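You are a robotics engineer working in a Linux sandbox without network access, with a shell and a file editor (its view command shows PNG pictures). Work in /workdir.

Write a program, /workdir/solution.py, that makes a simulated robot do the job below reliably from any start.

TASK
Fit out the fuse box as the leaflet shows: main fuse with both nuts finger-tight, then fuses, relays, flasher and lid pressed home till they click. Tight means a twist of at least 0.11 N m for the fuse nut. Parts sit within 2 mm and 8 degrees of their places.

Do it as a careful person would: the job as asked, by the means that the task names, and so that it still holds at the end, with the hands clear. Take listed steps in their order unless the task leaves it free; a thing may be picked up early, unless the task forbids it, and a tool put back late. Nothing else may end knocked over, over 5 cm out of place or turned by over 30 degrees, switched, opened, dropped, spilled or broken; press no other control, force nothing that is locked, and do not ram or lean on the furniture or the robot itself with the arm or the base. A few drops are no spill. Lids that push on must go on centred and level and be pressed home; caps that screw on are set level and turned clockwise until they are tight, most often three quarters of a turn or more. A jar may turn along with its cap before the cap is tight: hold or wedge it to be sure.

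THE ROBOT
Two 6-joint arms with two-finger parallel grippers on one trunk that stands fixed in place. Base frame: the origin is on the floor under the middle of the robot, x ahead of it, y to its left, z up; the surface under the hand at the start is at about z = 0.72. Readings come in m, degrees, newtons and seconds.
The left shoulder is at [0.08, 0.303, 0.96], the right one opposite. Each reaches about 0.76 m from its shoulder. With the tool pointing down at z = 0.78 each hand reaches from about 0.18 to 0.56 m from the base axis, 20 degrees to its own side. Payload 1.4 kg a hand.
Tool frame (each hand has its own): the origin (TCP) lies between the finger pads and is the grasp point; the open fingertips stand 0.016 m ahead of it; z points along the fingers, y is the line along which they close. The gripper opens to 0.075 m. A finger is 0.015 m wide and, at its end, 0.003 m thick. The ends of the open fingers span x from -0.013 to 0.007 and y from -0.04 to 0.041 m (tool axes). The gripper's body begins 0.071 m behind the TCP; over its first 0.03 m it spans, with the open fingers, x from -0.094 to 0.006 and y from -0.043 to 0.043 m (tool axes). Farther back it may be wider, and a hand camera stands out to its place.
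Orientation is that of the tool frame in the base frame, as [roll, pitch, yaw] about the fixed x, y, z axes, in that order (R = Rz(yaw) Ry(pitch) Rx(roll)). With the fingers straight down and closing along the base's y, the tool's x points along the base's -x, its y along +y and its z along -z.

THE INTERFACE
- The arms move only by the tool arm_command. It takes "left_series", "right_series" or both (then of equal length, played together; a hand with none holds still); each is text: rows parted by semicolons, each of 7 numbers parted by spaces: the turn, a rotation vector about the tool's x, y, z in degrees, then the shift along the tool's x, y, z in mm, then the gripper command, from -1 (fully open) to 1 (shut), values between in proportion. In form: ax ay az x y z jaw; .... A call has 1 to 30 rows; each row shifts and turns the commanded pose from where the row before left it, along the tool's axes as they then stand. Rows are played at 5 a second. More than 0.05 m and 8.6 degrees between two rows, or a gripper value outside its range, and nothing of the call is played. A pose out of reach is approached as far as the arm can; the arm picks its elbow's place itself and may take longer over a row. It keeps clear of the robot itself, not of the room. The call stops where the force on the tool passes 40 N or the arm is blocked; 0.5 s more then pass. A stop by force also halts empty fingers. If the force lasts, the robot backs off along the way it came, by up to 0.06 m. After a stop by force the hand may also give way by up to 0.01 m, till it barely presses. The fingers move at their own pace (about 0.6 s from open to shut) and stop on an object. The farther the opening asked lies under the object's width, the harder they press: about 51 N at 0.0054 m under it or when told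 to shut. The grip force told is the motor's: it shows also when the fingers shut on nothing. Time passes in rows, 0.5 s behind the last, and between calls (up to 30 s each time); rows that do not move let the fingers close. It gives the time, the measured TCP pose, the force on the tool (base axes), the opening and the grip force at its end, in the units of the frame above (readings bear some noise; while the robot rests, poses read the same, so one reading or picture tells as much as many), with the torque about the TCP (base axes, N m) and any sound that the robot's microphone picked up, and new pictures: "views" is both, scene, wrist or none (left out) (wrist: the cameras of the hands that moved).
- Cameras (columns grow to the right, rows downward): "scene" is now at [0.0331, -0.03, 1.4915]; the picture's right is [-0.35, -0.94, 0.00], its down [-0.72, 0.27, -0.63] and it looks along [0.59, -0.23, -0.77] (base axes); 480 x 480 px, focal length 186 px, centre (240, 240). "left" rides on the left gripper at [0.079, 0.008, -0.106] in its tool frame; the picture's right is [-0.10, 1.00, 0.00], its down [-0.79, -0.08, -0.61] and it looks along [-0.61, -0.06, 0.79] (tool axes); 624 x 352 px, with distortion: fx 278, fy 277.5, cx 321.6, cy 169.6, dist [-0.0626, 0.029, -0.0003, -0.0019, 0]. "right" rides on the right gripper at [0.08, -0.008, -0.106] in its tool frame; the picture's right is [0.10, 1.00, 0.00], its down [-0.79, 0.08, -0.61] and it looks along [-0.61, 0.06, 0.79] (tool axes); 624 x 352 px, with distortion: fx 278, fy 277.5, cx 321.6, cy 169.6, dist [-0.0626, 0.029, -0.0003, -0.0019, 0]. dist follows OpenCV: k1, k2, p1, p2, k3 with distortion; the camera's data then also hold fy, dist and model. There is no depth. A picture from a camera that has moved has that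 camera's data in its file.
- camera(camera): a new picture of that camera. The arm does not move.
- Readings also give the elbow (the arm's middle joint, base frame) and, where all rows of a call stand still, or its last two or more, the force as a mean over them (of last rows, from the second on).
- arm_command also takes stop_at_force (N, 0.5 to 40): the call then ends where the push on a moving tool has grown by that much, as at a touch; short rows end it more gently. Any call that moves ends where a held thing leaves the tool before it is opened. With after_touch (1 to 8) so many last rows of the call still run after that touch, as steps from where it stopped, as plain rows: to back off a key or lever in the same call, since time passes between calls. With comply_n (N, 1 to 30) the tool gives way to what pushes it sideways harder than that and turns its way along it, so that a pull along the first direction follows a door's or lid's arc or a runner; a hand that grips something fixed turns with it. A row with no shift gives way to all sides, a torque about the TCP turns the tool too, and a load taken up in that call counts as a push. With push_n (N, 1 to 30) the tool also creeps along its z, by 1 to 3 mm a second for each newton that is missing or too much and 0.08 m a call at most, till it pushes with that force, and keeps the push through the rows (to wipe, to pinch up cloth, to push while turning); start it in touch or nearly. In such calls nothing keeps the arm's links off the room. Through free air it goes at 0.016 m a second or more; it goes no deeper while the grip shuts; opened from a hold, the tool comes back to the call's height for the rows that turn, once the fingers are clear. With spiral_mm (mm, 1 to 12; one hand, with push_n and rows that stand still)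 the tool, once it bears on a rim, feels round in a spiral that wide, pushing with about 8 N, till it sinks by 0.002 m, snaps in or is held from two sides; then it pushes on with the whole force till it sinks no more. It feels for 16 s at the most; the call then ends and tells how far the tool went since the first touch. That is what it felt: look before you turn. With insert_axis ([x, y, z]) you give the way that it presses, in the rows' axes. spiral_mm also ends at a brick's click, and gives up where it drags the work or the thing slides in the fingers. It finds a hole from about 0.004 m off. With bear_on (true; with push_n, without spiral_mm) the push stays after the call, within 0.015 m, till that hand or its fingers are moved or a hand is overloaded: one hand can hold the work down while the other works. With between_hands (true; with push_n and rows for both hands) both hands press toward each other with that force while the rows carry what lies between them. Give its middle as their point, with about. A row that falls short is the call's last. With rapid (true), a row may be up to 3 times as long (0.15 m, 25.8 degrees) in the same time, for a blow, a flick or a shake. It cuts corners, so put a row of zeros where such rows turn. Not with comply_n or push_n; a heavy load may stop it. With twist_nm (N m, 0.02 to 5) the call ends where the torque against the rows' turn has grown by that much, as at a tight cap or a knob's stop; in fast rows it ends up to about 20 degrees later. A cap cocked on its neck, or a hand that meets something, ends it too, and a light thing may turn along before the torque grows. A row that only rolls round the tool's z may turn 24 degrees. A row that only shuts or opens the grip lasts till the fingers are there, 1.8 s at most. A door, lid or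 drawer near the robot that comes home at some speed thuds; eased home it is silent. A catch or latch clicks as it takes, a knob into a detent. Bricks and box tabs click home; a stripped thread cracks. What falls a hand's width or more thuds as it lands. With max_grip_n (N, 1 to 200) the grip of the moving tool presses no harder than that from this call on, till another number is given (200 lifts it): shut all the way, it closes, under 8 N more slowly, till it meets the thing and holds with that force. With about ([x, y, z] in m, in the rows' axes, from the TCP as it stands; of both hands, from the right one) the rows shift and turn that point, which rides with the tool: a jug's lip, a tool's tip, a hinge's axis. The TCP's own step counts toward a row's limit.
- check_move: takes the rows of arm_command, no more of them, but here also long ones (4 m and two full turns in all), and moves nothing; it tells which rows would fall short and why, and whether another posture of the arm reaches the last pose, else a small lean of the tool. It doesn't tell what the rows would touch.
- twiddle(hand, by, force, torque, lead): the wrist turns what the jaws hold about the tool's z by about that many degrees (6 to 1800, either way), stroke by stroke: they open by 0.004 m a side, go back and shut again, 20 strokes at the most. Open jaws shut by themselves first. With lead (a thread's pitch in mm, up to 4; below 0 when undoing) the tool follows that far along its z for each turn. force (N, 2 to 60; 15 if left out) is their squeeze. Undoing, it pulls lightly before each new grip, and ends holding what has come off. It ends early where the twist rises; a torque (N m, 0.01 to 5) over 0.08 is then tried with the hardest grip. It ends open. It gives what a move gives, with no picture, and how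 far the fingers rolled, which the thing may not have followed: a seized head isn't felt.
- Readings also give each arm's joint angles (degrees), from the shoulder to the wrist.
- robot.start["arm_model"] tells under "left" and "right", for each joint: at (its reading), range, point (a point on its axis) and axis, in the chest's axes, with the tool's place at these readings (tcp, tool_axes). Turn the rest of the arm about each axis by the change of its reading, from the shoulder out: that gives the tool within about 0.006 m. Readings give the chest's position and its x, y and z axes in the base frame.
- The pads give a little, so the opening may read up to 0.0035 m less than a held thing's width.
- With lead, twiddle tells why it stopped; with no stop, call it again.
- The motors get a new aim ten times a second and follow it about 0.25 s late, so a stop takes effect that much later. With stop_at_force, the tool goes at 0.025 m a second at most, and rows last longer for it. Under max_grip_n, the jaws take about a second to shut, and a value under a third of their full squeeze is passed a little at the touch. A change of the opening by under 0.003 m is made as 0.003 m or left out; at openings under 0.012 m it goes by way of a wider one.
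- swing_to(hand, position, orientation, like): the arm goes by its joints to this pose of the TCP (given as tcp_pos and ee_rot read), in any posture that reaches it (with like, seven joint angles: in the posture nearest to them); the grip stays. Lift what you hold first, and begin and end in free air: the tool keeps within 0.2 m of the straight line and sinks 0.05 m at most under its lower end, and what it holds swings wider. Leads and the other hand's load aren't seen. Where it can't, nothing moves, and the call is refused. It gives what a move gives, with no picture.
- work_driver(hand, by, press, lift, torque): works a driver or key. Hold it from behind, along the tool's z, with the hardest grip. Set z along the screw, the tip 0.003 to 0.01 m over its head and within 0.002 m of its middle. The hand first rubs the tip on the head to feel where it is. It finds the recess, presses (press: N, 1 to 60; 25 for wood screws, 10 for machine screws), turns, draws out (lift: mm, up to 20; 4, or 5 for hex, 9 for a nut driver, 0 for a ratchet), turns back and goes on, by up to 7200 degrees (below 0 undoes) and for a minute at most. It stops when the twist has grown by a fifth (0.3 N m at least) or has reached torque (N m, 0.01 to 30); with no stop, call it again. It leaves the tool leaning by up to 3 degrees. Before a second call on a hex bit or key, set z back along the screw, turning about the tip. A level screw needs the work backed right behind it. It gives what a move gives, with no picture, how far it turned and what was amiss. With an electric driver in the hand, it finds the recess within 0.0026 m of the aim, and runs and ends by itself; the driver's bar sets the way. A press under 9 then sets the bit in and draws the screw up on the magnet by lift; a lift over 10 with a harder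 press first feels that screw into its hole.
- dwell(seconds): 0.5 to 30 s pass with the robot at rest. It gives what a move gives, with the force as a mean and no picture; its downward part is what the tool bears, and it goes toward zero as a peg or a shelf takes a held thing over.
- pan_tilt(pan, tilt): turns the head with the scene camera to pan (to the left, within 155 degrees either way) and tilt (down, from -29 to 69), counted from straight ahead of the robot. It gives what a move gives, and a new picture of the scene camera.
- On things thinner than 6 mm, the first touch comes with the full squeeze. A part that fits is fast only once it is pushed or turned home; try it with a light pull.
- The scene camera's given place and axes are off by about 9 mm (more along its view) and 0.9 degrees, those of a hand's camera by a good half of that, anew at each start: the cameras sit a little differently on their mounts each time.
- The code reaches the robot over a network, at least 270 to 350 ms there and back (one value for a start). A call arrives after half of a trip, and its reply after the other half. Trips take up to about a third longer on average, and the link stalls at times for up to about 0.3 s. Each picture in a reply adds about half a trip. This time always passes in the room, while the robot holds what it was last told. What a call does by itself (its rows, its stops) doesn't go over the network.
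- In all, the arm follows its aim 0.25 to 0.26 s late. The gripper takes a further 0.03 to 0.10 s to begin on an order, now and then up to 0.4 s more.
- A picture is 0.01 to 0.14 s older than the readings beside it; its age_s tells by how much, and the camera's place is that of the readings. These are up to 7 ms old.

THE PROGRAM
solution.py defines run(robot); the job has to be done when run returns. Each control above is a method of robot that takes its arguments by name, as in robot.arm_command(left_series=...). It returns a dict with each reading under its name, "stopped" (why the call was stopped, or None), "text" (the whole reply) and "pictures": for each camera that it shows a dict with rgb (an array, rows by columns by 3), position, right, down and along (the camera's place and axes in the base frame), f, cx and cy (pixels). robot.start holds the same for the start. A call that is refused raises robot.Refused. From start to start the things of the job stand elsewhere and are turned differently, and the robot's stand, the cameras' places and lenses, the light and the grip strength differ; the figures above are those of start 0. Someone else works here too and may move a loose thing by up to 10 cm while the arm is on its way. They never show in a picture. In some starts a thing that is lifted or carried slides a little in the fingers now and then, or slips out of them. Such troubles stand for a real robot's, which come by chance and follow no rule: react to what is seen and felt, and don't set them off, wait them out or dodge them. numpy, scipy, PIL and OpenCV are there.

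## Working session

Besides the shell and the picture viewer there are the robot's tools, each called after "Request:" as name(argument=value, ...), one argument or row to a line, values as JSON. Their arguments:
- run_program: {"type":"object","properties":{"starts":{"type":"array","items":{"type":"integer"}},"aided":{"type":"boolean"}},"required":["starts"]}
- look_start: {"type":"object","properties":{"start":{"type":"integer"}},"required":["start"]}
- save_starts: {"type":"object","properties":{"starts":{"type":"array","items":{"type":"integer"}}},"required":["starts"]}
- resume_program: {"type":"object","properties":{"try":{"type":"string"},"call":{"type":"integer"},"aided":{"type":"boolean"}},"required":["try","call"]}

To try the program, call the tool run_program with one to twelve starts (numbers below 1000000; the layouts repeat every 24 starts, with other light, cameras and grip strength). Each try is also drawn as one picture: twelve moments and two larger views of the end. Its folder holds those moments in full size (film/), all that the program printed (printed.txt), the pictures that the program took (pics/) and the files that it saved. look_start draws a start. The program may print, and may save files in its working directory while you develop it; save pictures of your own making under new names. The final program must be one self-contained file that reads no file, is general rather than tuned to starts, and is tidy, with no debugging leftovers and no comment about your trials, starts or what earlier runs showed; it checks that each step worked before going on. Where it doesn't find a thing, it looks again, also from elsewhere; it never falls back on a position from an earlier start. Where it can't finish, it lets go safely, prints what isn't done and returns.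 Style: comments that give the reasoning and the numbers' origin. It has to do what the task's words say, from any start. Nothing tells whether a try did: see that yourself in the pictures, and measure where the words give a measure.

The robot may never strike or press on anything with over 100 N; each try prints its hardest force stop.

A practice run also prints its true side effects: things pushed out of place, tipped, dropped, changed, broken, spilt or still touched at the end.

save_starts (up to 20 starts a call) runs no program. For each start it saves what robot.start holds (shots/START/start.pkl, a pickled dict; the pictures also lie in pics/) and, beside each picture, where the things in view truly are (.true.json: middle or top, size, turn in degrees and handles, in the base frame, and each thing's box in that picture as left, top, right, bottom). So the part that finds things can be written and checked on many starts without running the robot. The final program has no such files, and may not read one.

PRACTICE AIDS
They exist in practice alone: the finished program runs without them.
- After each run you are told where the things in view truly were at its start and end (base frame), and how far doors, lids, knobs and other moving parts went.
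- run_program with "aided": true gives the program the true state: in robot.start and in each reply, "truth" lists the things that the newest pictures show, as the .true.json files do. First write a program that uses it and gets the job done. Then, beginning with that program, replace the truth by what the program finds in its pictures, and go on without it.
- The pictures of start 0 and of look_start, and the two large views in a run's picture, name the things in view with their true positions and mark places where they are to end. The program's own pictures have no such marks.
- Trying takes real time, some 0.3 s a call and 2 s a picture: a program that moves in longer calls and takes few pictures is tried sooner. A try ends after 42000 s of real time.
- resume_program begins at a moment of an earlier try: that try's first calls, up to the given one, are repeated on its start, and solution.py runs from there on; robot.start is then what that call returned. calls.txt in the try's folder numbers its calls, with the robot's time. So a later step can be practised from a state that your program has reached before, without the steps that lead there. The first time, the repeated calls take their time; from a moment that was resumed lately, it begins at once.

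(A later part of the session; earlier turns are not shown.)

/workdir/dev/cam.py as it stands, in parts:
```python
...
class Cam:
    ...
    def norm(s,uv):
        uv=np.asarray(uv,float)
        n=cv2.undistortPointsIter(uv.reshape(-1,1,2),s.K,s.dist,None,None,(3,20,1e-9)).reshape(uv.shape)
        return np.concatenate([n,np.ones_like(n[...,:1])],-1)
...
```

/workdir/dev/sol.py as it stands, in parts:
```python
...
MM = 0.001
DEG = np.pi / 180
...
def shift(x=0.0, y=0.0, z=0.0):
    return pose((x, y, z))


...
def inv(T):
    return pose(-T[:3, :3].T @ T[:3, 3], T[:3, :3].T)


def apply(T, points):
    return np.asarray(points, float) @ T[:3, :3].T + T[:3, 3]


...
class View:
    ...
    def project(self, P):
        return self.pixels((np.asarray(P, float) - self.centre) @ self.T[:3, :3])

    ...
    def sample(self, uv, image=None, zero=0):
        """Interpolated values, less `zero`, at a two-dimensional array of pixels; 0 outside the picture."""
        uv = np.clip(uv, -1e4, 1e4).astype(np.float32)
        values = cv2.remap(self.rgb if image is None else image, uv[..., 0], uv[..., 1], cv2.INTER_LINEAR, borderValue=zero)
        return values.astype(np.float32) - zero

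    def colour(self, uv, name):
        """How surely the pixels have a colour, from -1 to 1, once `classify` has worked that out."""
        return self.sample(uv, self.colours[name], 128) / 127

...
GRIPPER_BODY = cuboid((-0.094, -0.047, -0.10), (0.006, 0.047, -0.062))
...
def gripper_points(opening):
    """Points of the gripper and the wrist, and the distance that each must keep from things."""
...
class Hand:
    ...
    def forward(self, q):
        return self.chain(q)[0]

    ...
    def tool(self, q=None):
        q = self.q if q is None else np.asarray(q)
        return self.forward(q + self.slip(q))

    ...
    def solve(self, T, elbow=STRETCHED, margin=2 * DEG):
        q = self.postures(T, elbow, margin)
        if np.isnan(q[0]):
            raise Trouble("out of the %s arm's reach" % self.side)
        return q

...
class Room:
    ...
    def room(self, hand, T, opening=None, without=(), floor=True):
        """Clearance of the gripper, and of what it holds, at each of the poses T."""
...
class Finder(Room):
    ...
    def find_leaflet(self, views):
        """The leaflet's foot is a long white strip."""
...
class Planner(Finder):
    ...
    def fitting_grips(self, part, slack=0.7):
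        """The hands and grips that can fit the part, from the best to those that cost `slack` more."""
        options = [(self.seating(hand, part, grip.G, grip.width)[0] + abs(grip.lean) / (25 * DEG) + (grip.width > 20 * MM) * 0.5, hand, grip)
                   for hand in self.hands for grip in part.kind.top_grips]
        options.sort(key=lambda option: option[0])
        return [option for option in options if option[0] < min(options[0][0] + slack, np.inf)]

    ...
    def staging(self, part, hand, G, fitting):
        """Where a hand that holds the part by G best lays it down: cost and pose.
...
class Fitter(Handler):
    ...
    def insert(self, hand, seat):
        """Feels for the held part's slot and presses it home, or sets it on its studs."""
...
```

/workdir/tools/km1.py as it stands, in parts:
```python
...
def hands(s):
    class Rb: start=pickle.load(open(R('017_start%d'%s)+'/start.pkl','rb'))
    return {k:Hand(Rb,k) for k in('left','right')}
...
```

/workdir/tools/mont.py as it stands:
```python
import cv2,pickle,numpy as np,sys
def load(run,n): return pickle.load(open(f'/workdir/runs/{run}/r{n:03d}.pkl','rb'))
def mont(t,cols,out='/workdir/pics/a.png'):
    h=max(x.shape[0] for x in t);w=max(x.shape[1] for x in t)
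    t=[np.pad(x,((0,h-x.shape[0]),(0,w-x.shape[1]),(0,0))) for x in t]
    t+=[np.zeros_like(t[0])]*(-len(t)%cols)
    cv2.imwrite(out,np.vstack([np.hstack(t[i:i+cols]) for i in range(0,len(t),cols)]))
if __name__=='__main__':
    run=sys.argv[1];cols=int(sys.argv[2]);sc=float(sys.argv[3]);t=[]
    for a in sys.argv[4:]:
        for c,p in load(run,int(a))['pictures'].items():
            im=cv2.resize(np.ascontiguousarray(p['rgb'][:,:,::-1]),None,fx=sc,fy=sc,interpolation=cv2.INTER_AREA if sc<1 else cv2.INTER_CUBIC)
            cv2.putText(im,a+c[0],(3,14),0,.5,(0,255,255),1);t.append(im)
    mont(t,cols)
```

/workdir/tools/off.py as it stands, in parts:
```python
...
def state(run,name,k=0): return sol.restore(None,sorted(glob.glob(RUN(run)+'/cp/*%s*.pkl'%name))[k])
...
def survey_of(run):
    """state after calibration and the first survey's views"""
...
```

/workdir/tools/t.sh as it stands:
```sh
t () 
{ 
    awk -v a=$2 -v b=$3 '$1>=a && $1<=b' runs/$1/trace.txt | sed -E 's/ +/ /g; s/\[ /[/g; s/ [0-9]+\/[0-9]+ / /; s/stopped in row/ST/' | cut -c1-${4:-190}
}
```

```bash
cd /workdir && cat > /tmp/c.py <<'E'
import sys;sys.path.insert(0,'/workdir/tools')
from off import *
run='048_start66'
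r,V=survey_of(run); r.find_leaflet(V)
for P in (np.array([0.339,-0.009,0.724]),):
    S=sorted([v for v in V if (v.centre-P)@v.T[:3,2]<0 and v.sample(v.project(P[None,None]),v.free).mean()>.5],key=lambda v:np.linalg.norm(v.centre-P))
    for v in S[:6]:
        uv=v.project(P); print(v.n,v.side,uv,v.sample(uv[None,None]),v.sample(uv[None,None]+20),{k:round(float(v.colour(uv[None,None],k)[0,0]),2) for k in v.colours if v.colour(uv[None,None],k)[0,0]>0})
E
python3 /tmp/c.py; cat src/s2_arm.py
```

```text
32 right [424.6 104.8] [[[254. 255. 210.]]] [[[255. 255. 212.]]] {'shade': 0.02, 'haze': 1.0}
39 right [467.2  204.04] [[[255. 254. 180.]]] [[[245. 223. 176.]]] {'shade': 0.04, 'yellow': 0.99}
50 left [126.07  69.89] [[[228. 185. 119.]]] [[[148. 133. 106.]]] {'shade': 0.08, 'warm': 1.0, 'wood': 0.64}
54 left [117.96 295.52] [[[222. 181. 114.]]] [[[141. 127.  98.]]] {'shade': 0.11, 'warm': 1.0, 'wood': 0.55}
45 left [ 22.99 115.35] [[[255. 235. 190.]]] [[[176. 161. 135.]]] {'shade': 0.13}
53 left [ 68.63 343.67] [[[235. 191. 121.]]] [[[0. 0. 0.]]] {'shade': 0.14, 'warm': 1.0, 'wood': 0.39}


# ---------------------------------------------------------------- the arms

JOINTS = [0, 1, 3, 4, 5, 6]        # the third of the seven readings is a dummy
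FULL_OPENING = 0.075
TIP = 16 * MM                      # the fingertips, ahead of the TCP
# Joint stiffness (N m / rad), from force readings against the joints' lag when pressing on the bench.
STIFFNESS = np.array([80.0, 80.0, 80.0, 10.0, 10.0, 10.0])
# Lag at which a joint breaks loose from its friction: first guesses, refined as the arm moves.
FRICTION = np.array([0.6, 1.7, 1.1, 1.3, 1.1, 0.9]) * DEG
STRETCHED = 22 * DEG               # the controller straightens the elbow to about 18 degrees
BENT = 36 * DEG                    # a straighter elbow leaves little room for corrections


def finger_solids(opening):
    """The two fingers as four convex bodies in the tool frame.

    A finger, measured with the other hand's camera, is a wedge: 13 x 3 mm at the tip, its edge
    away from the camera sloping back at 47 degrees, 9 mm thick 30 mm up and 28 mm at its root.
    """
    tip = [(6, 0, 16), (-7, 0, 16), (6, 3, 16), (-7, 3, 16)]
    waist = [(4.5, 0, -14), (-40, 0, -14), (4.5, 9.5, -14), (-40, 7, -14)]
    root = [(2, 0, -66), (-94, 0, -55), (2.5, 28, -54), (-94, 22, -55)]
    return [(np.array(a + b) * MM + [0, opening / 2, 0]) * [1, side, 1]
            for side in (1, -1) for a, b in ((tip, waist), (waist, root))]


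GRIPPER_BODY = cuboid((-0.094, -0.047, -0.10), (0.006, 0.047, -0.062))


@functools.lru_cache(maxsize=64)
def gripper_points(opening):
    """Points of the gripper and the wrist, and the distance that each must keep from things."""
    fingers = finger_solids(opening)
    groups = [(fill(fingers[k], 3 * MM), 0.0) for k in (0, 2)] + [(fill(fingers[k], 10 * MM), 4.0) for k in (1, 3)]
    groups += [(fill(GRIPPER_BODY, 14 * MM), 6.0),
               (np.linspace((-0.01, 0, -0.115), (0.07, 0, -0.115), 7), 14.0),    # the camera's stalk
               ([(0.086, 0, -0.114)], 24.0),                                     # the camera
               ([(-0.044, 0, z) for z in (-0.125, -0.15, -0.17, -0.2, -0.24, -0.28)], 48.0)]
    return (np.vstack([points for points, _ in groups]).astype(np.float32),
            np.concatenate([np.full(len(points), radius * MM, np.float32) for points, radius in groups]))


class Hand:
    """One arm with its gripper and camera.

    Joint values `q` are always motor readings.  `tool(q)` is where the tool truly is: it adds the
    joint errors found by `calibrate`.  The command is tracked as joint values too, since friction
    and stiffness belong to the joints.
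    """

    def __init__(self, robot, side):
        self.robot, self.side = robot, side
        start, model = robot.start, robot.start["arm_model"][side]
        chest = np.array(start["chest position"], float)
        self.q_start = np.array(model["at"])[JOINTS] * DEG
        self.limits = np.array(model["range"])[JOINTS] * DEG
        self.points = np.array(model["point"])[JOINTS] + chest
        self.axes = np.array([unit(model["axis"][j]) for j in JOINTS])
        self.twists = np.zeros((6, 4, 4))
        self.twists[:, :3, :3], self.twists[:, :3, 3] = np.cross(np.eye(3), self.axes[:, None]), np.cross(self.points, self.axes)
        axes = Rotation.from_matrix(np.array(model["tool_axes"]).T).as_matrix()
        self.tool_start = pose(model["tcp"] + chest, axes)
        self.shoulder, hinge, elbow, pitch, yaw, _ = self.points
        wrist = yaw + self.axes[4] * ((pitch - yaw) @ self.axes[4])     # where the last two axes meet
        self.wrist = apply(inv(self.tool_start), wrist)
        self.hinge = np.linalg.norm((hinge - self.shoulder)[:2]) + 1j * (hinge - self.shoulder)[2]
        self.links = np.linalg.norm([elbow - hinge, pitch - elbow, wrist - pitch], axis=1)
        self.signs = np.sign(self.angles(self.forward(self.q_start + 0.01)) - self.angles(self.tool_start))
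        self.zeros = self.q_start - self.signs * self.angles(self.tool_start)
        self.edge = {1: FRICTION.copy(), -1: FRICTION.copy()}
        self.jaw = -1.0
        self.load, self.grip = None, None       # the part that is held, and its pose in the tool frame
        self.heard = ""
        self.box = None                         # the box as this hand's camera last had it
        self.adrift, self.stop = False, None    # after a stop the command is unknown
        self.read(start)
        self.command = self.q.copy()
        self.eye_drawn = inv(self.forward(self.q)) @ View(start["pictures"][side]).T
        self.set_errors(np.zeros(18))
        self.sightings = []

    # -- kinematics

    def chain(self, q):
        """Tool poses by the arm's model, and their Jacobians (joints by rows; shift, then turn)."""
        angles = (q - self.q_start)[..., None, None]
        M = np.eye(4) + np.sin(angles) * self.twists + (1 - np.cos(angles)) * (self.twists @ self.twists)
        for j in range(1, 6):
            M[..., j, :, :] = M[..., j - 1, :, :] @ M[..., j, :, :]
        T = M[..., 5, :, :] @ self.tool_start
        axes, points = ((M[..., :3, :3] @ vectors[..., None])[..., 0] for vectors in (self.axes, self.points))
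        return T, np.concatenate([np.cross(axes, T[..., None, :3, 3] - points - M[..., :3, 3]), axes], -1)

    def forward(self, q):
        return self.chain(q)[0]

    def droop(self, q):
        """How far the joints give under the arm's weight: 0.44 degrees at the shoulder and 0.68 at the
        wrist for a level link; the wrist's yaw has 0.17 of play to each side."""
        _, lift, bend, wrist, yaw, _ = np.moveaxis((q - self.zeros) * self.signs, -1, 0)
        level = np.cos(lift - bend + wrist)
        shoulder = np.cos(lift) + 0.6 * np.cos(lift - bend) + 0.25 * level
        none = np.zeros_like(level)
        return np.stack([none, -0.44 * shoulder, none, -0.68 * level * np.cos(yaw), -0.17 * np.tanh(10 * np.sin(yaw)), none], -1) * DEG * self.signs

    def slip(self, q):
        """True joint angles less the readings.  Besides a fixed offset and the droop there is a share
        that acts like a shift and a tilt of the arm's foot, up to 8.6 degrees in any joint.  Form and
        figures were fitted to pictures of the box from some hundred postures."""
        T, J = self.chain(q)
        wanted = J[..., :3] @ (self.foot + np.cross(self.tilt, T[..., :3, 3] - self.shoulder))[..., None] + J[..., 3:] @ self.tilt[:, None]
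        share = np.linalg.solve(J @ np.swapaxes(J, -1, -2) + 0.008 ** 2 * np.eye(6), wanted)[..., 0]
        return self.offsets + self.droop(q) + share / np.maximum(1, np.abs(share).max(-1, keepdims=True) / (8.6 * DEG))

    def tool(self, q=None):
        q = self.q if q is None else np.asarray(q)
        return self.forward(q + self.slip(q))

    def set_errors(self, errors):
        """Errors of the six joints, of the camera's place (6) and of the arm's foot (3 shifts, 3 turns).

        The same fit gives their means, and shows that the large errors of the wrist come with others
        that keep the tool near its place: 4.2 mm of the foot for a degree of pitch, and 0.3 degrees of
        the first joint for one of yaw.
        """
        self.errors = errors
        self.offsets = errors[:6] + [0.3 * errors[4] - errors[17], 0.09 * DEG, 0.2 * DEG, 0, 0, 0]
        self.eye = nudge(self.eye_drawn, errors[6:12])
        self.foot = errors[12:15] + (np.array([4.2, 0, -0.6]) * errors[3] / DEG + [1.3, 0, -1.4]) * MM
        self.tilt = errors[15:] - (0, 0.89 * DEG, 0)

    def angles(self, T):
        """The arm's six angles for tool poses T, each up to a sign and a constant; NaN if too far.

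        Shoulder, elbow and wrist pitch work in one upright plane, in which a point is written as a
        complex number: reach + i height.
        """
        wrist = T[..., :3, :3] @ self.wrist + T[..., :3, 3] - self.shoulder
        swing = np.arctan2(wrist[..., 1], wrist[..., 0])
        flat = (T[..., 0, :3] + 1j * T[..., 1, :3]) * np.exp(-1j * swing)[..., None]
        x, y, z = np.moveaxis(flat.real + 1j * T[..., 2, :3], -1, 0)
        z = z / np.abs(z)
        upper, fore, short = self.links
        span = np.hypot(wrist[..., 0], wrist[..., 1]) + 1j * wrist[..., 2] - short * z - self.hinge
        cosine = (np.abs(span) ** 2 - upper ** 2 - fore ** 2) / (2 * upper * fore)
        bend = np.arccos(np.where(np.abs(cosine) < 1, cosine, np.nan))
        lift = np.angle(span) + np.arctan2(fore * np.sin(bend), upper + fore * np.cos(bend))
        return np.stack([swing, lift, bend, wrap(np.angle(z) - lift + bend), np.arcsin(flat.imag[..., 2].clip(-1, 1)),
                         np.arctan2((y / z).imag, -(x / z).imag)], -1)

    def postures(self, T, elbow=BENT, margin=4 * DEG):
        """Readings at which the tool is truly at the poses T; NaN where the arm cannot take them."""
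        true = self.angles(T) * self.signs + self.zeros
        q = true - self.offsets
        near = ((q > self.limits[:, 0] - 5 * DEG) & (q < self.limits[:, 1] + 5 * DEG)).all(-1)
        for _ in range(5 * near.any()):
            q[near] = true[near] - self.slip(q[near])
        fine = near & ((q > self.limits[:, 0] + margin) & (q < self.limits[:, 1] - margin)).all(-1) & (q[..., 2] > elbow)
        return np.where(fine[..., None], q, np.nan)

    def solve(self, T, elbow=STRETCHED, margin=2 * DEG):
        q = self.postures(T, elbow, margin)
        if np.isnan(q[0]):
            raise Trouble("out of the %s arm's reach" % self.side)
        return q

    # -- readings

    def read(self, reply):
        """Takes the state from a reply.  The joints come in tenths of a degree, and the tool's
        position in tenths of a millimetre; together they give the joints more finely."""
        name = self.side + "_"
        q = np.array(reply[name + "joint angles"], float)[JOINTS] * DEG
        R = Rotation.from_euler("xyz", reply[name + "ee_rot"], degrees=True).as_matrix()
        self.reading = pose(reply[name + "tcp_pos"], R)
        T, J = self.chain(q)
        weights = np.array([6e3] * 3 + [2e3] * 9)
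        error = np.r_[self.reading[:3, 3] - T[:3, 3], rotvec(R @ T[:3, :3].T), np.zeros(6)]
        self.q = q + np.linalg.lstsq(np.vstack([J.T, np.eye(6)]) * weights[:, None], error * weights, rcond=None)[0]
        self.opening = reply[name + "opening"]
        self.grip_force = reply[name + "gripper_force"]
        self.force = np.array(reply.get(name + "mean force", reply[name + "contact_force"]), float)
        self.moment = np.array(reply[name + "moment"], float)
        self.reply = reply

    def holding(self):
        return self.load is not None and self.opening > self.load.kind.thinnest

    def clicked(self):
        return "snap" in self.heard or "click" in self.heard

    def check_load(self):
        if not self.holding():
            raise Trouble("the %s slipped from the fingers" % self.load.name)

    def view(self, picture=None):
        """A picture of this hand's camera (a new one if none is given) with its true pose."""
        view = View(picture or self.robot.camera(camera=self.side)["pictures"][self.side])
        view.q, view.opening, view.tool, view.hand = self.q.copy(), self.opening, self.tool(), self
        view.T = view.tool @ self.eye
        margin = 2 if len(self.sightings) > 8 else 16        # pixels; the camera's mount is some 5 mm off at first
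        view.free = view.outside([apply(view.tool, body) for body in finger_solids(self.opening) + [fill(GRIPPER_BODY, 0.02)]], margin)
        keep_view(view)  #DBG
        return view

    # -- moving

    def rows(self, commands):
        """Rows for arm_command that pass through the given joint commands."""
        rows, last = [], self.command
        for q in commands:
            step = between(self.forward(last), self.forward(q))
            parts = int(max(np.linalg.norm(step[:3]) / 0.045, np.linalg.norm(step[3:]) / (7.8 * DEG))) + 1
            for k in range(parts):
                d = between(*(self.forward(last + (q - last) * (k + i) / parts) for i in (0, 1)))
                rows.append(" ".join("%.4f" % v for v in (*d[3:] / DEG, *d[:3] / MM, self.jaw)))
            last = q
        return rows

    def send(self, rows, **options):
        reply = self.robot.arm_command(**{self.side + "_series": ";".join(rows)}, **options)
        self.take(reply)
        return reply

    def take(self, reply):
        self.read(reply)
        self.heard += " ".join(line for line in reply["text"].splitlines() if line.startswith("heard"))
        trace(self, reply)  #DBG

    def play(self, commands, **options):
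        """Commands the joints as given.  Returns whether all of it was played."""
        if self.adrift:
            self.rebase()
        rows = self.rows(commands)
        for first in range(0, len(rows), 30):
            reply = self.send(rows[first:first + 30], **options)
            if reply["stopped"] or "out of reach" in reply["text"]:
                self.command, self.adrift, self.stop = self.q.copy(), True, reply["stopped"] or "out of reach"
                self.rebase()
                return False
        self.command = np.array(commands[-1])
        return True

    def rebase(self):
        """Sets the command to where the arm is.  Rows are relative, so that their small errors add up."""
        q, angles = self.q.copy(), Rotation.from_matrix(self.reading[:3, :3]).as_euler("xyz", degrees=True)
        with contextlib.suppress(self.robot.Refused):        # too near the robot's body
            self.take(self.robot.swing_to(hand=self.side, position=self.reading[:3, 3].tolist(),
                                          orientation=angles.tolist(), like=self.reply[self.side + "_joint angles"]))
            self.command, self.adrift = q, False

    def lead(self, direction):
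        return np.where(direction > 0, self.edge[1], -self.edge[-1]) * np.abs(direction)

    def learn(self, missed, way, gain):
        """A joint that fell short has more friction than was thought, one that overshot has less.  The straighter the
        elbow, the more the controller's own aim for it scatters, and the less there is to learn."""
        gain = gain * min(1.0, self.q[2] / (60 * DEG)) ** np.array([0, 2, 3, 0, 0, 0])
        for j in np.flatnonzero(way):
            edge = self.edge[int(way[j])]
            edge[j] = np.clip(edge[j] + gain[j] * np.clip(missed[j] * way[j], -0.6 * DEG, 0.6 * DEG), 0.1 * DEG, FRICTION[j] + 1.5 * DEG)

    def must_play(self, commands, **options):
        if not self.play(commands, **options):
            raise Trouble("the %s arm was stopped: %s" % (self.side, self.stop))

    def follow(self, path, learn=True, push=0.0, **options):
        """Moves the joints along `path`.  A joint only turns while its command leads it by its
        friction lag, so that lead is added on the way and taken off at the end."""
        at, way, commands = self.q.copy(), np.zeros(6), []
        for q in path:
            moving = np.abs(q - at) > 0.04 * DEG
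            way = np.where(moving, np.sign(q - at), way)
            if not commands:
                commands.append(at + 0.8 * self.lead(way))
            at = np.where(moving, q, at)
            commands.append(at + self.lead(way) - push * self.lever((0, 0, TIP))[:, 2] / STIFFNESS)
        self.must_play(commands + commands[-1:] * 2 + [at], **options)
        if learn:
            self.learn(at - self.q, way, np.full(6, 0.6))

    def kick(self, step, **options):
        """A small step of the joints.  A lead that lasts for only one row moves a joint by 0.3 of what
        it has beyond the friction, which gives finer steps than stick and slip otherwise allow."""
        start, way = self.q.copy(), np.sign(step)
        short = np.abs(step) < 0.35 * DEG
        held = start + np.where(short, 0, step + self.lead(way))
        peak = held + np.where(short, step / 0.3 + self.lead(way) + 0.2 * DEG * way, 0)
        self.must_play([held] * (0 if short.all() else 2) + [peak, start + step], **options)
        self.learn(start + step - self.q, way, np.where(short, 1.0, 0.5))

    def line(self, T, step=15 * MM, start=None):
        """Joint path that takes the tool straight to T."""
        A = self.tool(start)
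        d = between(A, T)
        count = int(max(np.linalg.norm(d[:3]) / step, np.linalg.norm(d[3:]) / (5 * DEG))) + 1
        return [self.solve(nudge(A, d * k / count), STRETCHED - 4 * DEG, DEG) for k in range(1, count + 1)]

    def arc(self, goal, start=None):
        """Joint path that turns all joints evenly, in steps of about a row."""
        q = self.q if start is None else start
        count = int(np.abs((goal - q) / [4, 4, 4, 5, 6, 7]).max() / DEG) + 1
        return [q + (goal - q) * k / count for k in range(1, count + 1)]

    def go(self, T, step=15 * MM, **options):
        self.follow(self.line(T, step), **options)

    def lever(self, point):
        """How `point` of the tool moves with each joint (by rows)."""
        T, J = self.chain(self.q + self.slip(self.q))
        return J[:, :3] + np.cross(J[:, 3:], T[:3, :3] @ point)

    def settle(self, T, point=(0, 0, TIP), within=0.5 * MM, angle=0.7 * DEG, weight=1.0, tries=30):
        """Brings `point` of the tool onto its place in the pose T; returns by how much it is still too high.

        T may be a function that tells the pose from a new picture.  Each step of a joint lands a little
        off, so as few joints move as will do: the wrist is left alone once it is within `angle`, and the
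        large joints make up for it.  Where a `dip` follows, the error along its way has less `weight`.
        """
        options = {"views": "wrist"} if callable(T) else {}
        if callable(T):
            self.play([self.command], **options)
        for attempt in range(tries + 1):
            goal = T(self.view(self.reply["pictures"][self.side])) if callable(T) else T
            J, miss = self.lever(point), apply(goal, point) - apply(self.tool(), point)
            scale = np.eye(3) - (1 - weight) * np.outer(unit(J[1]), unit(J[1]))
            error, step = miss @ scale, self.solve(goal) - self.q
            step *= np.abs(step) > angle * np.array([np.inf, np.inf, np.inf, 1, 0.7, 0.7]) * (1 + 0.15 * attempt)
            if (np.linalg.norm(error) < within and not step.any()) or attempt == tries:
                log('settled', attempt, error / MM, 'elbow %.0f' % (self.q[2] / DEG))  #DBG
                return -miss[2]
            J, within = J @ scale, within * 1.08
            error -= step @ J
            for joints in [], [0], [1], [0, 1], [0, 2], [1, 2], [0, 1, 2]:
                turns = np.linalg.solve(J[joints] @ J[joints].T + 1e-4 * np.eye(len(joints)), J[joints] @ error)
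                if np.linalg.norm(error - turns @ J[joints]) < 0.7 * within:
                    break
            step[joints] = turns
            self.kick(step, **options)

    def dip(self, distance, force):
        """Lowers the tool by `distance` and on until it bears with about `force`.  The shoulder alone does
        it: a way that is known exactly, since the other joints stay stuck."""
        down = -self.lever((0, 0, TIP))[1, 2] * np.eye(6)[1]
        start = self.q + 0.9 * self.lead(np.sign(down))
        extra = distance * down / (down @ down) + force * down / STIFFNESS + 0.1 * self.lead(np.sign(down))
        self.play([start + extra * k / 4 for k in range(5)] + [start + extra] * 2 + [self.q.copy()])

    def press(self, T, point, force, onward=False):
        """Moves `point` of the tool straight to its place in T and pushes on with `force`; `onward` from the last push.

        Each joint is commanded beyond its place by just the torque that this force asks of it.  A
        plain command beyond the contact would push askew and let the soft wrist fold.
        """
        goal = self.solve(T, STRETCHED - 4 * DEG, DEG)
        torque = self.lever(point) @ force
        way = np.where(np.abs(goal - self.q) > 0.12 * DEG, np.sign(goal - self.q), 0)
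        start = self.command if onward else self.q + 0.9 * self.lead(way)
        peak = goal + 0.9 * self.lead(way) + torque / STIFFNESS
        self.play([*np.linspace(start, peak, 6)] + [peak] * 3)
        return self.force

    def ease(self):
        self.play([(self.command + self.q) / 2, self.q.copy()])

    def set_opening(self, opening):
        """Opens or closes the fingers to a width, with the arm at rest."""
        self.jaw = float(np.clip(1 - 2 * opening / FULL_OPENING, -1, 1))
        self.play([self.command] * 3)
```

```bash
cd /workdir && source tools/t.sh; tools/l 048_start47 1930 1952 'settled|box' 200; t 048_start47 1936 1953 330 | cut -c1-420; tools/st 048_start47 | sed 's/layY \[[0-9]* v545 !right arm was stopped: out of reach\]+* //g' | cut -c600-1800
```

```text
[1930 543 4258] RESULT flasher
[1930 543 4258] checkpoint done flasher
[1930 543 4258] PICK 10 A#1 right [0 1 -0] [0 0 -1] 40 25 0.0051 0.0348
[1934 544 4268] locate 10 A#1 0.84 shown 0.92 True [-0.79 -0.64 -0.27] [0.04 0 -0.35]
[1940 545 4278] locate 10 A#1 0.66 shown 0.70 True [0.22 0.31 0.1 ] [0.12 -0.15 -0.07]
[1949 545 4293] shut right 0.0175 0.0188
[1950 545 4295] LAY 10 A#1 [0.32 0 0.72] [0 1 -0]
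[1952 545 4304] TROUBLE the right arm was stopped: out of reach 
[1952 545 4304] checkpoint trouble
1936 4272.1 send r tip [666.21 -122.23 729.05] q [16.93 68.21 59.3 11. 91.22 0.19] F [2.2 0. 0.4] M [0.03 0. 0. ] op 0.0344 0.0 
1937 4273.8 send r tip [666.17 -122.22 728.98] q [16.93 68.21 59.3 10.99 91.22 0.19] F [0.2 0.1 -0.4] M [0.04 0.03 -0.01] op 0.0344 0.0 
1938 4275.4 send r tip [666.35 -122.19 729.08] q [16.93 68.24 59.23 11.02 91.22 0.19] F [1.5 0.1 0.4] M [-0.02 0.03 -0.01] op 0.0344 0.0 
1939 4277.2 send r tip [667.77 -121.85 733.5 ] q [16.91 67.78 59.3 11.01 91.17 0.18] F [-0.2 0.2 -0.6] M [0. -0.02 0.01] op 0.0344 0.1 
1940 4278.3 send r tip [667.74 -121.84 733.49] q [16.91 67.78 59.3 11.01 91.17 0.18] F [-0.34 0.15 0.17] M [-0.01 0.01 0. ] op 0.0344 0.1 
1941 4280.4 send r tip [672.74 -119.99 724.34] q [16.94 70.2 56.71 10.91 91.18 0.19] F [-0.6 0.6 0.6] M [0. -0.06 -0.02] op 0.0344 0.1 
1942 4282.0 send r tip [672.04 -120.35 723.89] q [16.93 70.12 56.92 10.89 91.18 0.19] F [-0.4 0.6 0. ] M [0.05 0.05 0.02] op 0.0344 0.1 
1943 4283.3 send r tip [671.41 -120.44 723.86] q [16.94 70.02 57.11 10.89 91.18 0.19] F [0.5 -0.1 -0.7] M [0. -0.01 0. ] op 0.0344 0.1 
1944 4284.6 send r tip [671.42 -120.3 723.99] q [16.95 70. 57.1 10.9 91.18 0.19] F [-0.2 0.8 0. ] M [0.04 0.01 0.03] op 0.0344 0.1 
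1945 4285.9 send r tip [671.29 -120.48 724.15] q [16.94 69.92 57.24 10.83 91.18 0.19] F [-1.7 0.6 0.4] M [0. 0.02 -0.01] op 0.0344 0.1 
1946 4287.4 send r tip [671.17 -120.42 724.24] q [16.94 69.91 57.22 10.9 91.18 0.19] F [-0.7 0.4 0. ] M [0. 0.01 -0.01] op 0.0344 0.0 
1947 4288.7 send r tip [671.63 -120.25 725.47] q [16.95 69.8 57.21 10.9 91.18 0.19] F [2.2 0.6 -0.1] M [-0.01 0.04 -0.01] op 0.0344 0.1 
1948 4291.1 send r tip [670.79 -120.55 723.22] q [16.94 69.98 57.3 10.81 91.18 0.19] F [-1.3 -0.2 1.1] M [0. 0.03 -0.03] op 0.0344 0.0 
1949 4292.8 send r tip [671.14 -120.68 723.53] q [16.91 69.97 57.28 10.78 91.12 0.18] F [-1.51 -0.37 1.62] M [0. 0.05 0.02] op 0.0175 54.1 
1950 4295.3 send r tip [667.58 -121.3 771.6 ] q [16.95 62.61 61.11 13.2 91.18 0.19] F [1.6 0.4 0.1] M [0.04 0.04 -0.02] op 0.0175 53.7 
1951 4300.3 send r tip [322.36 2.08 811.82] q [62.06 33.98 98.62 46.51 129.91 91.09] F [0.6 1.5 1. ] M [-0.01 0.04 0.02] op 0.0175 54.0 right hand out of reach, approached as far as the arm can: row 19 (row 19: the arm would meet the robot's body; short by 0.014 m and 0.0 degrees)
1952 4303.7 send r tip [387.55 5.98 810.17] q [52.21 38.59 89.7 41.61 123.39 72.81] F [0.7 1.2 -0.2] M [-0.02 0. -0.02] op 0.0175 54.5 
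1953 4304.8 send l tip [249.56 358.9 937.79] q [-10.91 -6.82 117.21 70.21 90.87 -25.1 ] F [0.4 -0.1 0.2] M [0.01 -0.03 -0.03] op 0.0386 0.1 
```

```bash
cd /workdir && grep -h "meet the robot\|would meet" runs/04[4-8]*/trace.txt | sed 's/F \[.*op//; s/right hand out of reach, approached as far as the arm can//;s/left hand out of reach, approached as far as the arm can//; s/the arm would//' | tr -s ' ' | cut -c1-210 | awk '{k=int($7/10)" "int($8/10)" "$5; if(!(k in s)){s[k]=1; print}}' | head -40; tools/story 048_start47 'PICK|RESULT|LAY|pry|FOUND' 150 | tail -52 | cut -c1-150
```

```text
95 219.9 231/6 send l tip [ 348.01 -132.25 880.72] q [ 70.81 72.84 17.81 82.79 125.89 -35.91] 0.075 0.0 : row 1 (row 1: meet the other arm; short by 0.013 m and 3.0 degrees)
45 115.0 110/3 send r tip [423.36 142.44 883.95] q [ 66.4 71.93 24.01 76.49 129.09 -101.42] 0.075 0.1 : row 29 (row 29: meet the other arm; short by 0.018 m and 5.0 degrees)
1951 4300.3 5772/328 send r tip [322.36 2.08 811.82] q [ 62.06 33.98 98.62 46.51 129.91 91.09] 0.0175 54.0 : row 19 (row 19: meet the robot's body; short by 0.014 m and 0.0 degrees)
2006 4386.8 5899/331 send r tip [321.04 11.62 821.34] q [ 63.1 34.18 96.03 49.22 130.43 93.68] 0.0174 53.6 : row 4 (row 4: meet the robot's body; short by 0.025 m and 1.0 degrees)
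91 229.1 238/6 send r tip [366.51 136.82 865.1 ] q [ 65.09 67.16 26.58 72.4 120.58 -8.93] 0.0749 0.0 : row 5 (row 5: meet the other arm; short by 0.004 m and 3.0 degrees)
== 048_start47
[248 81 580] FOUND main fuse 0.76 [0.3 0.06 0.73] [-0 -0 1]
[248 81 580] FOUND left nut 0.73 [0.3 0.26 0.72] [0 0 1]
[248 81 580] FOUND right nut 0.65 [0.55 0.09 0.72] [0 0 1]
[248 81 580] FOUND 30 A cartridge 0.92 [0.42 -0.36 0.73] [1 0 -0]
[248 81 580] FOUND 40 A cartridge 0.95 [0.72 -0.18 0.73] [1 0 0]
[248 81 580] FOUND horn relay 0.67 [0.29 -0.13 0.73] [0 -1 0]
[248 81 580] FOUND fan relay 0.87 [0.59 -0.16 0.73] [0 -1 0]
[248 81 580] FOUND pump relay 0.87 [0.59 -0.06 0.73] [-0 -1 0]
[248 81 580] FOUND flasher 0.82 [0.35 -0.29 0.73] [-0.38 0.92 -0 ]
[248 81 580] FOUND 10 A#1 0.91 [0.67 -0.12 0.72] [0 1 0]
[248 81 580] FOUND 15 A#2 0.95 [0.27 -0.35 0.72] [-0 1 -0]
[248 81 580] FOUND 20 A#3 0.86 [0.54 -0.16 0.73] [0.36 0.93 -0.01]
[248 81 580] FOUND 10 A#4 0.57 [0.48 -0.37 0.74] [-0.02 0.07 1 ]
[248 81 580] FOUND 30 A#5 0.84 [0.37 -0.1 0.72] [0 1 -0]
[248 81 580] FOUND 15 A#6 0.91 [0.4 -0.46 0.72] [0 1 -0]
[248 81 580] FOUND 5 A#7 0.89 [0.46 -0.2 0.72] [0 1 0]
[248 81 580] FOUND 20 A#8 0.85 [0.68 -0.31 0.72] [-0 1 0]
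[248 81 580] FOUND lid 0.76 [0.52 0.25 0.77] [-0 0 1]
[282 88 671] FOUND 40 A cartridge 0.96 [0.64 -0.19 0.73] [1 0 -0]
[282 88 671] PICK main fuse right [0 0 1] [-1 0 0] 0 0 0.0120 0.0340
[317 100 744] RESULT main fuse
[317 100 744] PICK left nut left [0 -0 1] [0 1 0] 0 0 0.0100 0.0290
[330 102 775] LAY left nut [0.32 0 0.73] [0 -0 1]
[337 102 791] PICK left nut right [0 0 1] [0 1 0] 0 0 0.0100 0.0290
[816 239 1871] RESULT left nut
[816 239 1871] PICK right nut left [0 -0 1] [0 1 0] 30 0 0.0100 0.0290
[840 245 1918] FOUND right nut 0.78 [0.55 0.09 0.72] [0 0 1]
[840 245 1918] PICK right nut left [0 -0 1] [0.87 -0.5 0 ] 30 0 0.0100 0.0290
[858 247 1953] LAY right nut [0.32 0 0.72] [0 -0 1]
[867 247 1972] PICK right nut right [0 0 1] [0.87 0.5 0 ] 0 0 0.0100 0.0290
[1329 380 3056] RESULT right nut
[1329 380 3056] PICK 30 A cartridge right [1 -0 -0] [0 -1 0] 0 0 0.0100 0.0300
[1345 382 3086] LAY 30 A cartridge [0.32 0 0.73] [1 -0 -0]
[1353 382 3105] PICK 30 A cartridge right [1 -0 -0] [0 1 0] 0 0 0.0100 0.0300
[1419 404 3234] RESULT 30 A cartridge
[1419 404 3234] PICK 40 A cartridge right [1 -0 -0] [0 0 1] 30 0 0.0100 0.0380
[1443 406 3279] LAY 40 A cartridge [0.32 0 0.73] [1 -0 -0]
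[1469 411 3337] FOUND 40 A cartridge 0.96 [0.32 0 0.73] [1 -0 -0]
[1469 411 3337] PICK 40 A cartridge left [1 -0 -0] [0 1 0] 0 0 0.0100 0.0300
[1538 433 3466] RESULT 40 A cartridge
```

```bash
cd /workdir && cat > /tmp/c.py <<'E'
import sys;sys.path.insert(0,'/workdir/tools')
from off import *
r=state('048_start47','trouble',2)
h=r.hands[1]
print(h.load and h.load.name)
P=r.staging(h.load,h,inv(h.grip),r.fitting_grips(h.load))[1]; T=P@inv(h.grip); print(T, h.solve(shift(z=.03)@T)/DEG)
for q in (np.array([62.06,33.98,98.62,46.51,129.91,91.09])*DEG, np.array([63.1,34.18,96.03,49.22,130.43,93.68])*DEG,h.solve(shift(z=.03)@T)):
    T=h.forward(q); pts,rad=gripper_points(0.017); W=apply(T,pts); k=(W[:,0]-rad).argmin(); print(W[k]/MM,rad[k],pts[k], 'cam',apply(T,(0.086,0,-0.114))/MM, r.room(h,h.tool(q)))
    print(apply(T,GRIPPER_BODY)/MM)
E
python3 /tmp/c.py; grep -n "PICK\|RESULT\|pry\|TROUBLE" runs/048_start47/log.txt | grep -v "out of reach" | tail -42 | cut -c1-150; sed -n 1,200p dev/e21.py | grep -n -A22 "guard"
```

```text
10 A fuse of slot 1
[[-0.66  0.5   0.56  0.32]
 [ 0.38  0.87 -0.32  0.01]
 [-0.64  0.   -0.77  0.74]
 [ 0.    0.    0.    1.  ]] [ 61.82  41.59 101.08  37.1  130.06  91.57]
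[ 177.67   77.2  1070.45] 0.048 [-0.04  0.   -0.28] cam [186.37  79.08 859.79] [-0.01]
[[291.29 -35.44 963.15]
 [313.04 -46.46 934.  ]
 [336.51  46.92 965.75]
 [358.26  35.9  936.61]
 [224.89   3.05 899.04]
 [246.64  -7.97 869.89]
 [270.12  85.41 901.64]
 [291.87  74.39 872.5 ]]
[ 172.69   84.73 1078.58] 0.048 [-0.04  0.   -0.28] cam [185.35  90.01 868.19] [-0.01]
[[286.43 -27.96 971.48]
 [308.54 -38.86 942.56]
 [332.95  53.58 976.32]
 [355.05  42.69 947.4 ]
 [221.88  12.69 906.83]
 [243.99   1.8  877.91]
 [268.39  94.24 911.67]
 [290.5   83.35 882.75]]
[ 180.52   79.6  1012.03] 0.048 [-0.04  0.   -0.28] cam [189.08  79.99 801.36] [-0.01]
[[292.86 -34.95 905.41]
 [314.47 -46.39 876.32]
 [338.96  46.95 907.43]
 [360.57  35.5  878.35]
 [226.83   3.81 841.09]
 [248.44  -7.63 812.  ]
 [272.92  85.71 843.11]
 [294.54  74.26 814.03]]
1349:[2384 573 5034] RESULT 20 A fuse of slot 8
1351:[2384 573 5034] PICK 10 A fuse of slot 1 right [ 0.  1. -0.] [-1.  0.  0.] 0 0 0.0051 0.0351
1386:[2457 593 5173] RESULT 10 A fuse of slot 1
1388:[2457 593 5173] PICK 15 A fuse of slot 2 right [ 0.  1. -0.] [-1.  0.  0.] -15 0 0.0051 0.0351
1422:[2518 612 5297] RESULT 15 A fuse of slot 2
1424:[2518 612 5297] PICK 20 A fuse of slot 3 right [ 0.  1. -0.] [1. 0. 0.] 15 -25 0.0036 0.0291
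1430:[2529 614 5326] TROUBLE the fingers missed the 20 A fuse of slot 3 
1437:[2546 618 5355] PICK 20 A fuse of slot 3 right [ 0.  1. -0.] [1. 0. 0.] 15 0 0.0051 0.0351
1445:[2571 620 5404] PICK 20 A fuse of slot 3 left [ 0.  1. -0.] [-1.  0.  0.] 0 0 0.0051 0.0351
1483:[2643 641 5554] RESULT 20 A fuse of slot 3
1485:[2643 641 5554] PICK 10 A fuse of slot 4 right [0. 0. 1.] [0. 1. 0.] 0 0 0.0123 0.0211
1491:[2661 643 5590] pry [ 3.14 -2.    1.71  0.32 -9.64  0.89] [ 2.93 -1.59  6.63] [ 0.52  0.43 -0.05] heard: snap
1492:[2662 643 5593] pry [  6.53  -1.69   1.19   0.56 -19.73   0.38] [ 3.45 -1.19  6.1 ] [ 0.41  0.43 -0.06] heard: snap
1493:[2663 643 5595] pry [  8.92  -1.68   1.21   0.49 -29.8    0.26] [ 3.65 -0.86  5.96] [ 0.28  0.33 -0.06] heard: snap
1494:[2664 643 5598] pry [ 12.71  -3.42   3.06   0.67 -39.43   0.02] [ 1.67 -1.14  6.94] [ 0.22  0.31 -0.06] heard: snap
1495:[2668 644 5605] TROUBLE the block came up as well 
1575:[2871 708 6046] PICK 10 A fuse of slot 4 right [0. 0. 1.] [0. 1. 0.] 0 0 0.0070 0.0211
1650:[2956 764 6223] TROUBLE the 10 A fuse of slot 4 did not click 
1659:[2989 770 6299] PICK 10 A fuse of slot 4 left [ 0.  1. -0.] [-1.  0.  0.] 0 0 0.0051 0.0351
1704:[3070 798 6453] RESULT 10 A fuse of slot 4
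1706:[3070 798 6453] PICK 30 A fuse of slot 5 right [ 0.  1. -0.] [-1.  0.  0.] 0 0 0.0051 0.0351
1708:[3074 799 6464] TROUBLE the 30 A fuse of slot 5 or the block is not where it was 
1715:[3098 805 6523] PICK 30 A fuse of slot 5 right [ 0.  1. -0.] [-1.  0.  0.] 0 0 0.0051 0.0351
1723:[3116 807 6565] PICK 30 A fuse of slot 5 left [ 0.  1. -0.] [-1.  0.  0.] 0 0 0.0051 0.0351
1725:[3121 808 6579] TROUBLE the 30 A fuse of slot 5 or the block is not where it was 
1732:[3144 814 6626] PICK 30 A fuse of slot 5 left [ 0.  1. -0.] [-1.  0.  0.] 0 0 0.0051 0.0351
1770:[3209 835 6761] RESULT 30 A fuse of slot 5
1772:[3209 835 6761] PICK 15 A fuse of slot 6 right [ 0.  1. -0.] [1. 0. 0.] 0 0 0.0051 0.0351
1780:[3233 837 6810] PICK 15 A fuse of slot 6 left [ 0.  1. -0.] [-1.  0.  0.] 0 0 0.0051 0.0351
1820:[3306 860 6963] RESULT 15 A fuse of slot 6
1822:[3306 860 6963] PICK 5 A fuse of slot 7 right [ 0.  1. -0.] [-1.  0.  0.] 30 0 0.0036 0.0291
1830:[3326 862 7006] PICK 5 A fuse of slot 7 left [ 0.  1. -0.] [-1.  0.  0.] 0 0 0.0051 0.0351
1879:[3404 894 7155] RESULT 5 A fuse of slot 7
1881:[3404 894 7155] PICK lid left [-0. -0.  1.] [-1.  0.  0.] 0 0 0.0115 0.0305
1883:[3409 895 7169] TROUBLE the lid or the block is not where it was 
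1894:[3429 900 7208] PICK lid left [-0. -0.  1.] [1. 0. 0.] 0 0 0.0115 0.0305
1900:[3448 902 7247] TROUBLE the left arm was stopped: stopped in row 8 (left hand): the held thing left the tool; the commanded pose is now the measu
1911:[3468 907 7287] PICK lid left [-0. -0.  1.] [-1.  0.  0.] 0 0 0.0115 0.0305
1913:[3473 908 7303] TROUBLE the lid or the block is not where it was 
1924:[3493 913 7343] PICK lid left [-0. -0.  1.] [-1.  0.  0.] 0 0 0.0115 0.0305
1932:[3520 915 7402] PICK lid right [0. 0. 1.] [-1.  0.  0.] 20 0 0.0115 0.0305
1972:[3584 936 7520] RESULT lid
6:def guard_map(r):
7-    h = r.hands[0]; h.set_opening(.025)
8-    r.travel(h, h.solve(pose((.30, .35, .80), attitudes(0.))))
9-    for lean, roll, side in [(-40, 0, 0), (-35, 0, 0), (-30, 0, 0), (-40, 30, 0), (-40, -30, 0), (-40, 60, 0), (-40, 90, 0), (-30, 60, 0), (-30, 90, 0), (-20, 90, 0), (-10, 90, 0), (0, 90, 0), (0, 0, 0), (-50, 90, 0), (-50, 45, 0)]:
10-        R = attitudes(0., lean * DEG, roll * DEG, side * DEG); at = lambda x, z=.724: pose((x, .35, z), R) @ shift(z=-TIP)
11-        try: h.follow(h.arc(h.solve(at(.31, .80)))); h.rebase()
12-        except Trouble as e: log('  ', e); continue
13-        lo, hi, why = .12, .30, ''
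14-        for _ in range(7):
15-            x = (lo + hi) / 2
16-            try: t = check(h, at(x))
17-            except Trouble as e: t = 'short ' + str(e)
18-            if 'every row is in reach' not in t: lo, why = x, t
19-            else: hi = x
20-        pts, rad = gripper_points(.025); q = h.solve(at(hi))
21:        log('MAP', lean, roll, side, '%.0f' % (hi / MM), 'guard %.0f plate %.0f' % tuple(clearances(h.forward(q)[None], pts, rad, [bounds(b, np.eye(4))])[0] / MM for b in (GUARD, PLATE)), why[:200].replace('\n', '|'))
22-
23-def run(robot):
24-    s, r = fresh(robot); _D['limit'] = 26 * 60
25-    for p in r.parts: p.doubted = p.done = False
26-    plan = {24: [7, 9, 8], 25: [5, 3, 15], 27: [0, 1, 2], 34: [8, 4, 6], 36: [17, 13], 43: [0, 2, 3]}
27-    todo = [r.parts[k] for k in plan.get(s, [])]
28-    def in_hand(self, hand, T):
29-        if hand.load in todo:
30-            todo.remove(hand.load)
31-            if not hand.load.kind.flat: self.travel(hand, hand.solve(T))
32-            else:
33-                path = self.route(hand, hand.solve(T)); self.park(self.other(hand)); hand.follow(path[:max(1, len(path) // 4)])
34-            log('DROP', hand.load.name, hand.tool()[:3, 3]); hand.set_opening(hand.opening + .012); hand.play([hand.command] * 5); hand.jaw = 1.; hand.play([hand.command] * 4)
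35-            hand.check_load()
36-        Finder.in_hand(self, hand, T)
37-    Fitter.in_hand = in_hand; Fitter.screw = lambda self, part: None
38-    try:
39:        if s == 42: return guard_map(r)
40-        if s == 23:
41-            r.find_block(); log('block', between(r.box @ BLOCK_PLACE, r.block) / U6)
42-            r.persist(r.fit, r.parts[12], 2)
43-        for k in plan.get(s, []): r.persist(r.fit, r.parts[k], 3)
44-    except _Stop: print('time')
```

```bash
cd /workdir && tools/vv 048_start47 2 642 643 644 645 648 650; tools/l 048_start47 2643 2872 'settled|box|cand|print|faces' 170
```

```text
[2643 641 5554] RESULT 20 A#3
[2643 641 5554] checkpoint done 20 A#3
[2643 641 5554] PICK 10 A#4 right [0 0 1] [0 1 0] 0 0 0.0123 0.0211
[2647 642 5565] locate 10 A#4 0.76 shown 1.00 True [1.8 0.26 0.03] [-0.07 0.11 3.61]
[2651 643 5571] locate 10 A#4 0.82 shown 1.00 True [-0.01 -0.45 0.04] [0.05 -0.43 0.38]
[2659 643 5584] shut right 0.0041 0.0051
[2661 643 5590] pry [3.14 -2 1.71 0.32 -9.64 0.89] [2.93 -1.59 6.63] [0.52 0.43 -0.05] heard: snap
[2662 643 5593] pry [6.53 -1.69 1.19 0.56 -19.73 0.38] [3.45 -1.19 6.1 ] [0.41 0.43 -0.06] heard: snap
[2663 643 5595] pry [8.92 -1.68 1.21 0.49 -29.8 0.26] [3.65 -0.86 5.96] [0.28 0.33 -0.06] heard: snap
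[2664 643 5598] pry [12.71 -3.42 3.06 0.67 -39.43 0.02] [1.67 -1.14 6.94] [0.22 0.31 -0.06] heard: snap
[2668 644 5605] TROUBLE the block came up as well 
[2668 644 5605] checkpoint trouble
[2871 708 6046] FOUND 10 A#4 0.49 [0.47 -0.37 0.75] [-0.02 0.09 1 ]
[2871 708 6046] PICK 10 A#4 right [0 0 1] [0 1 0] 0 0 0.0070 0.0211
```

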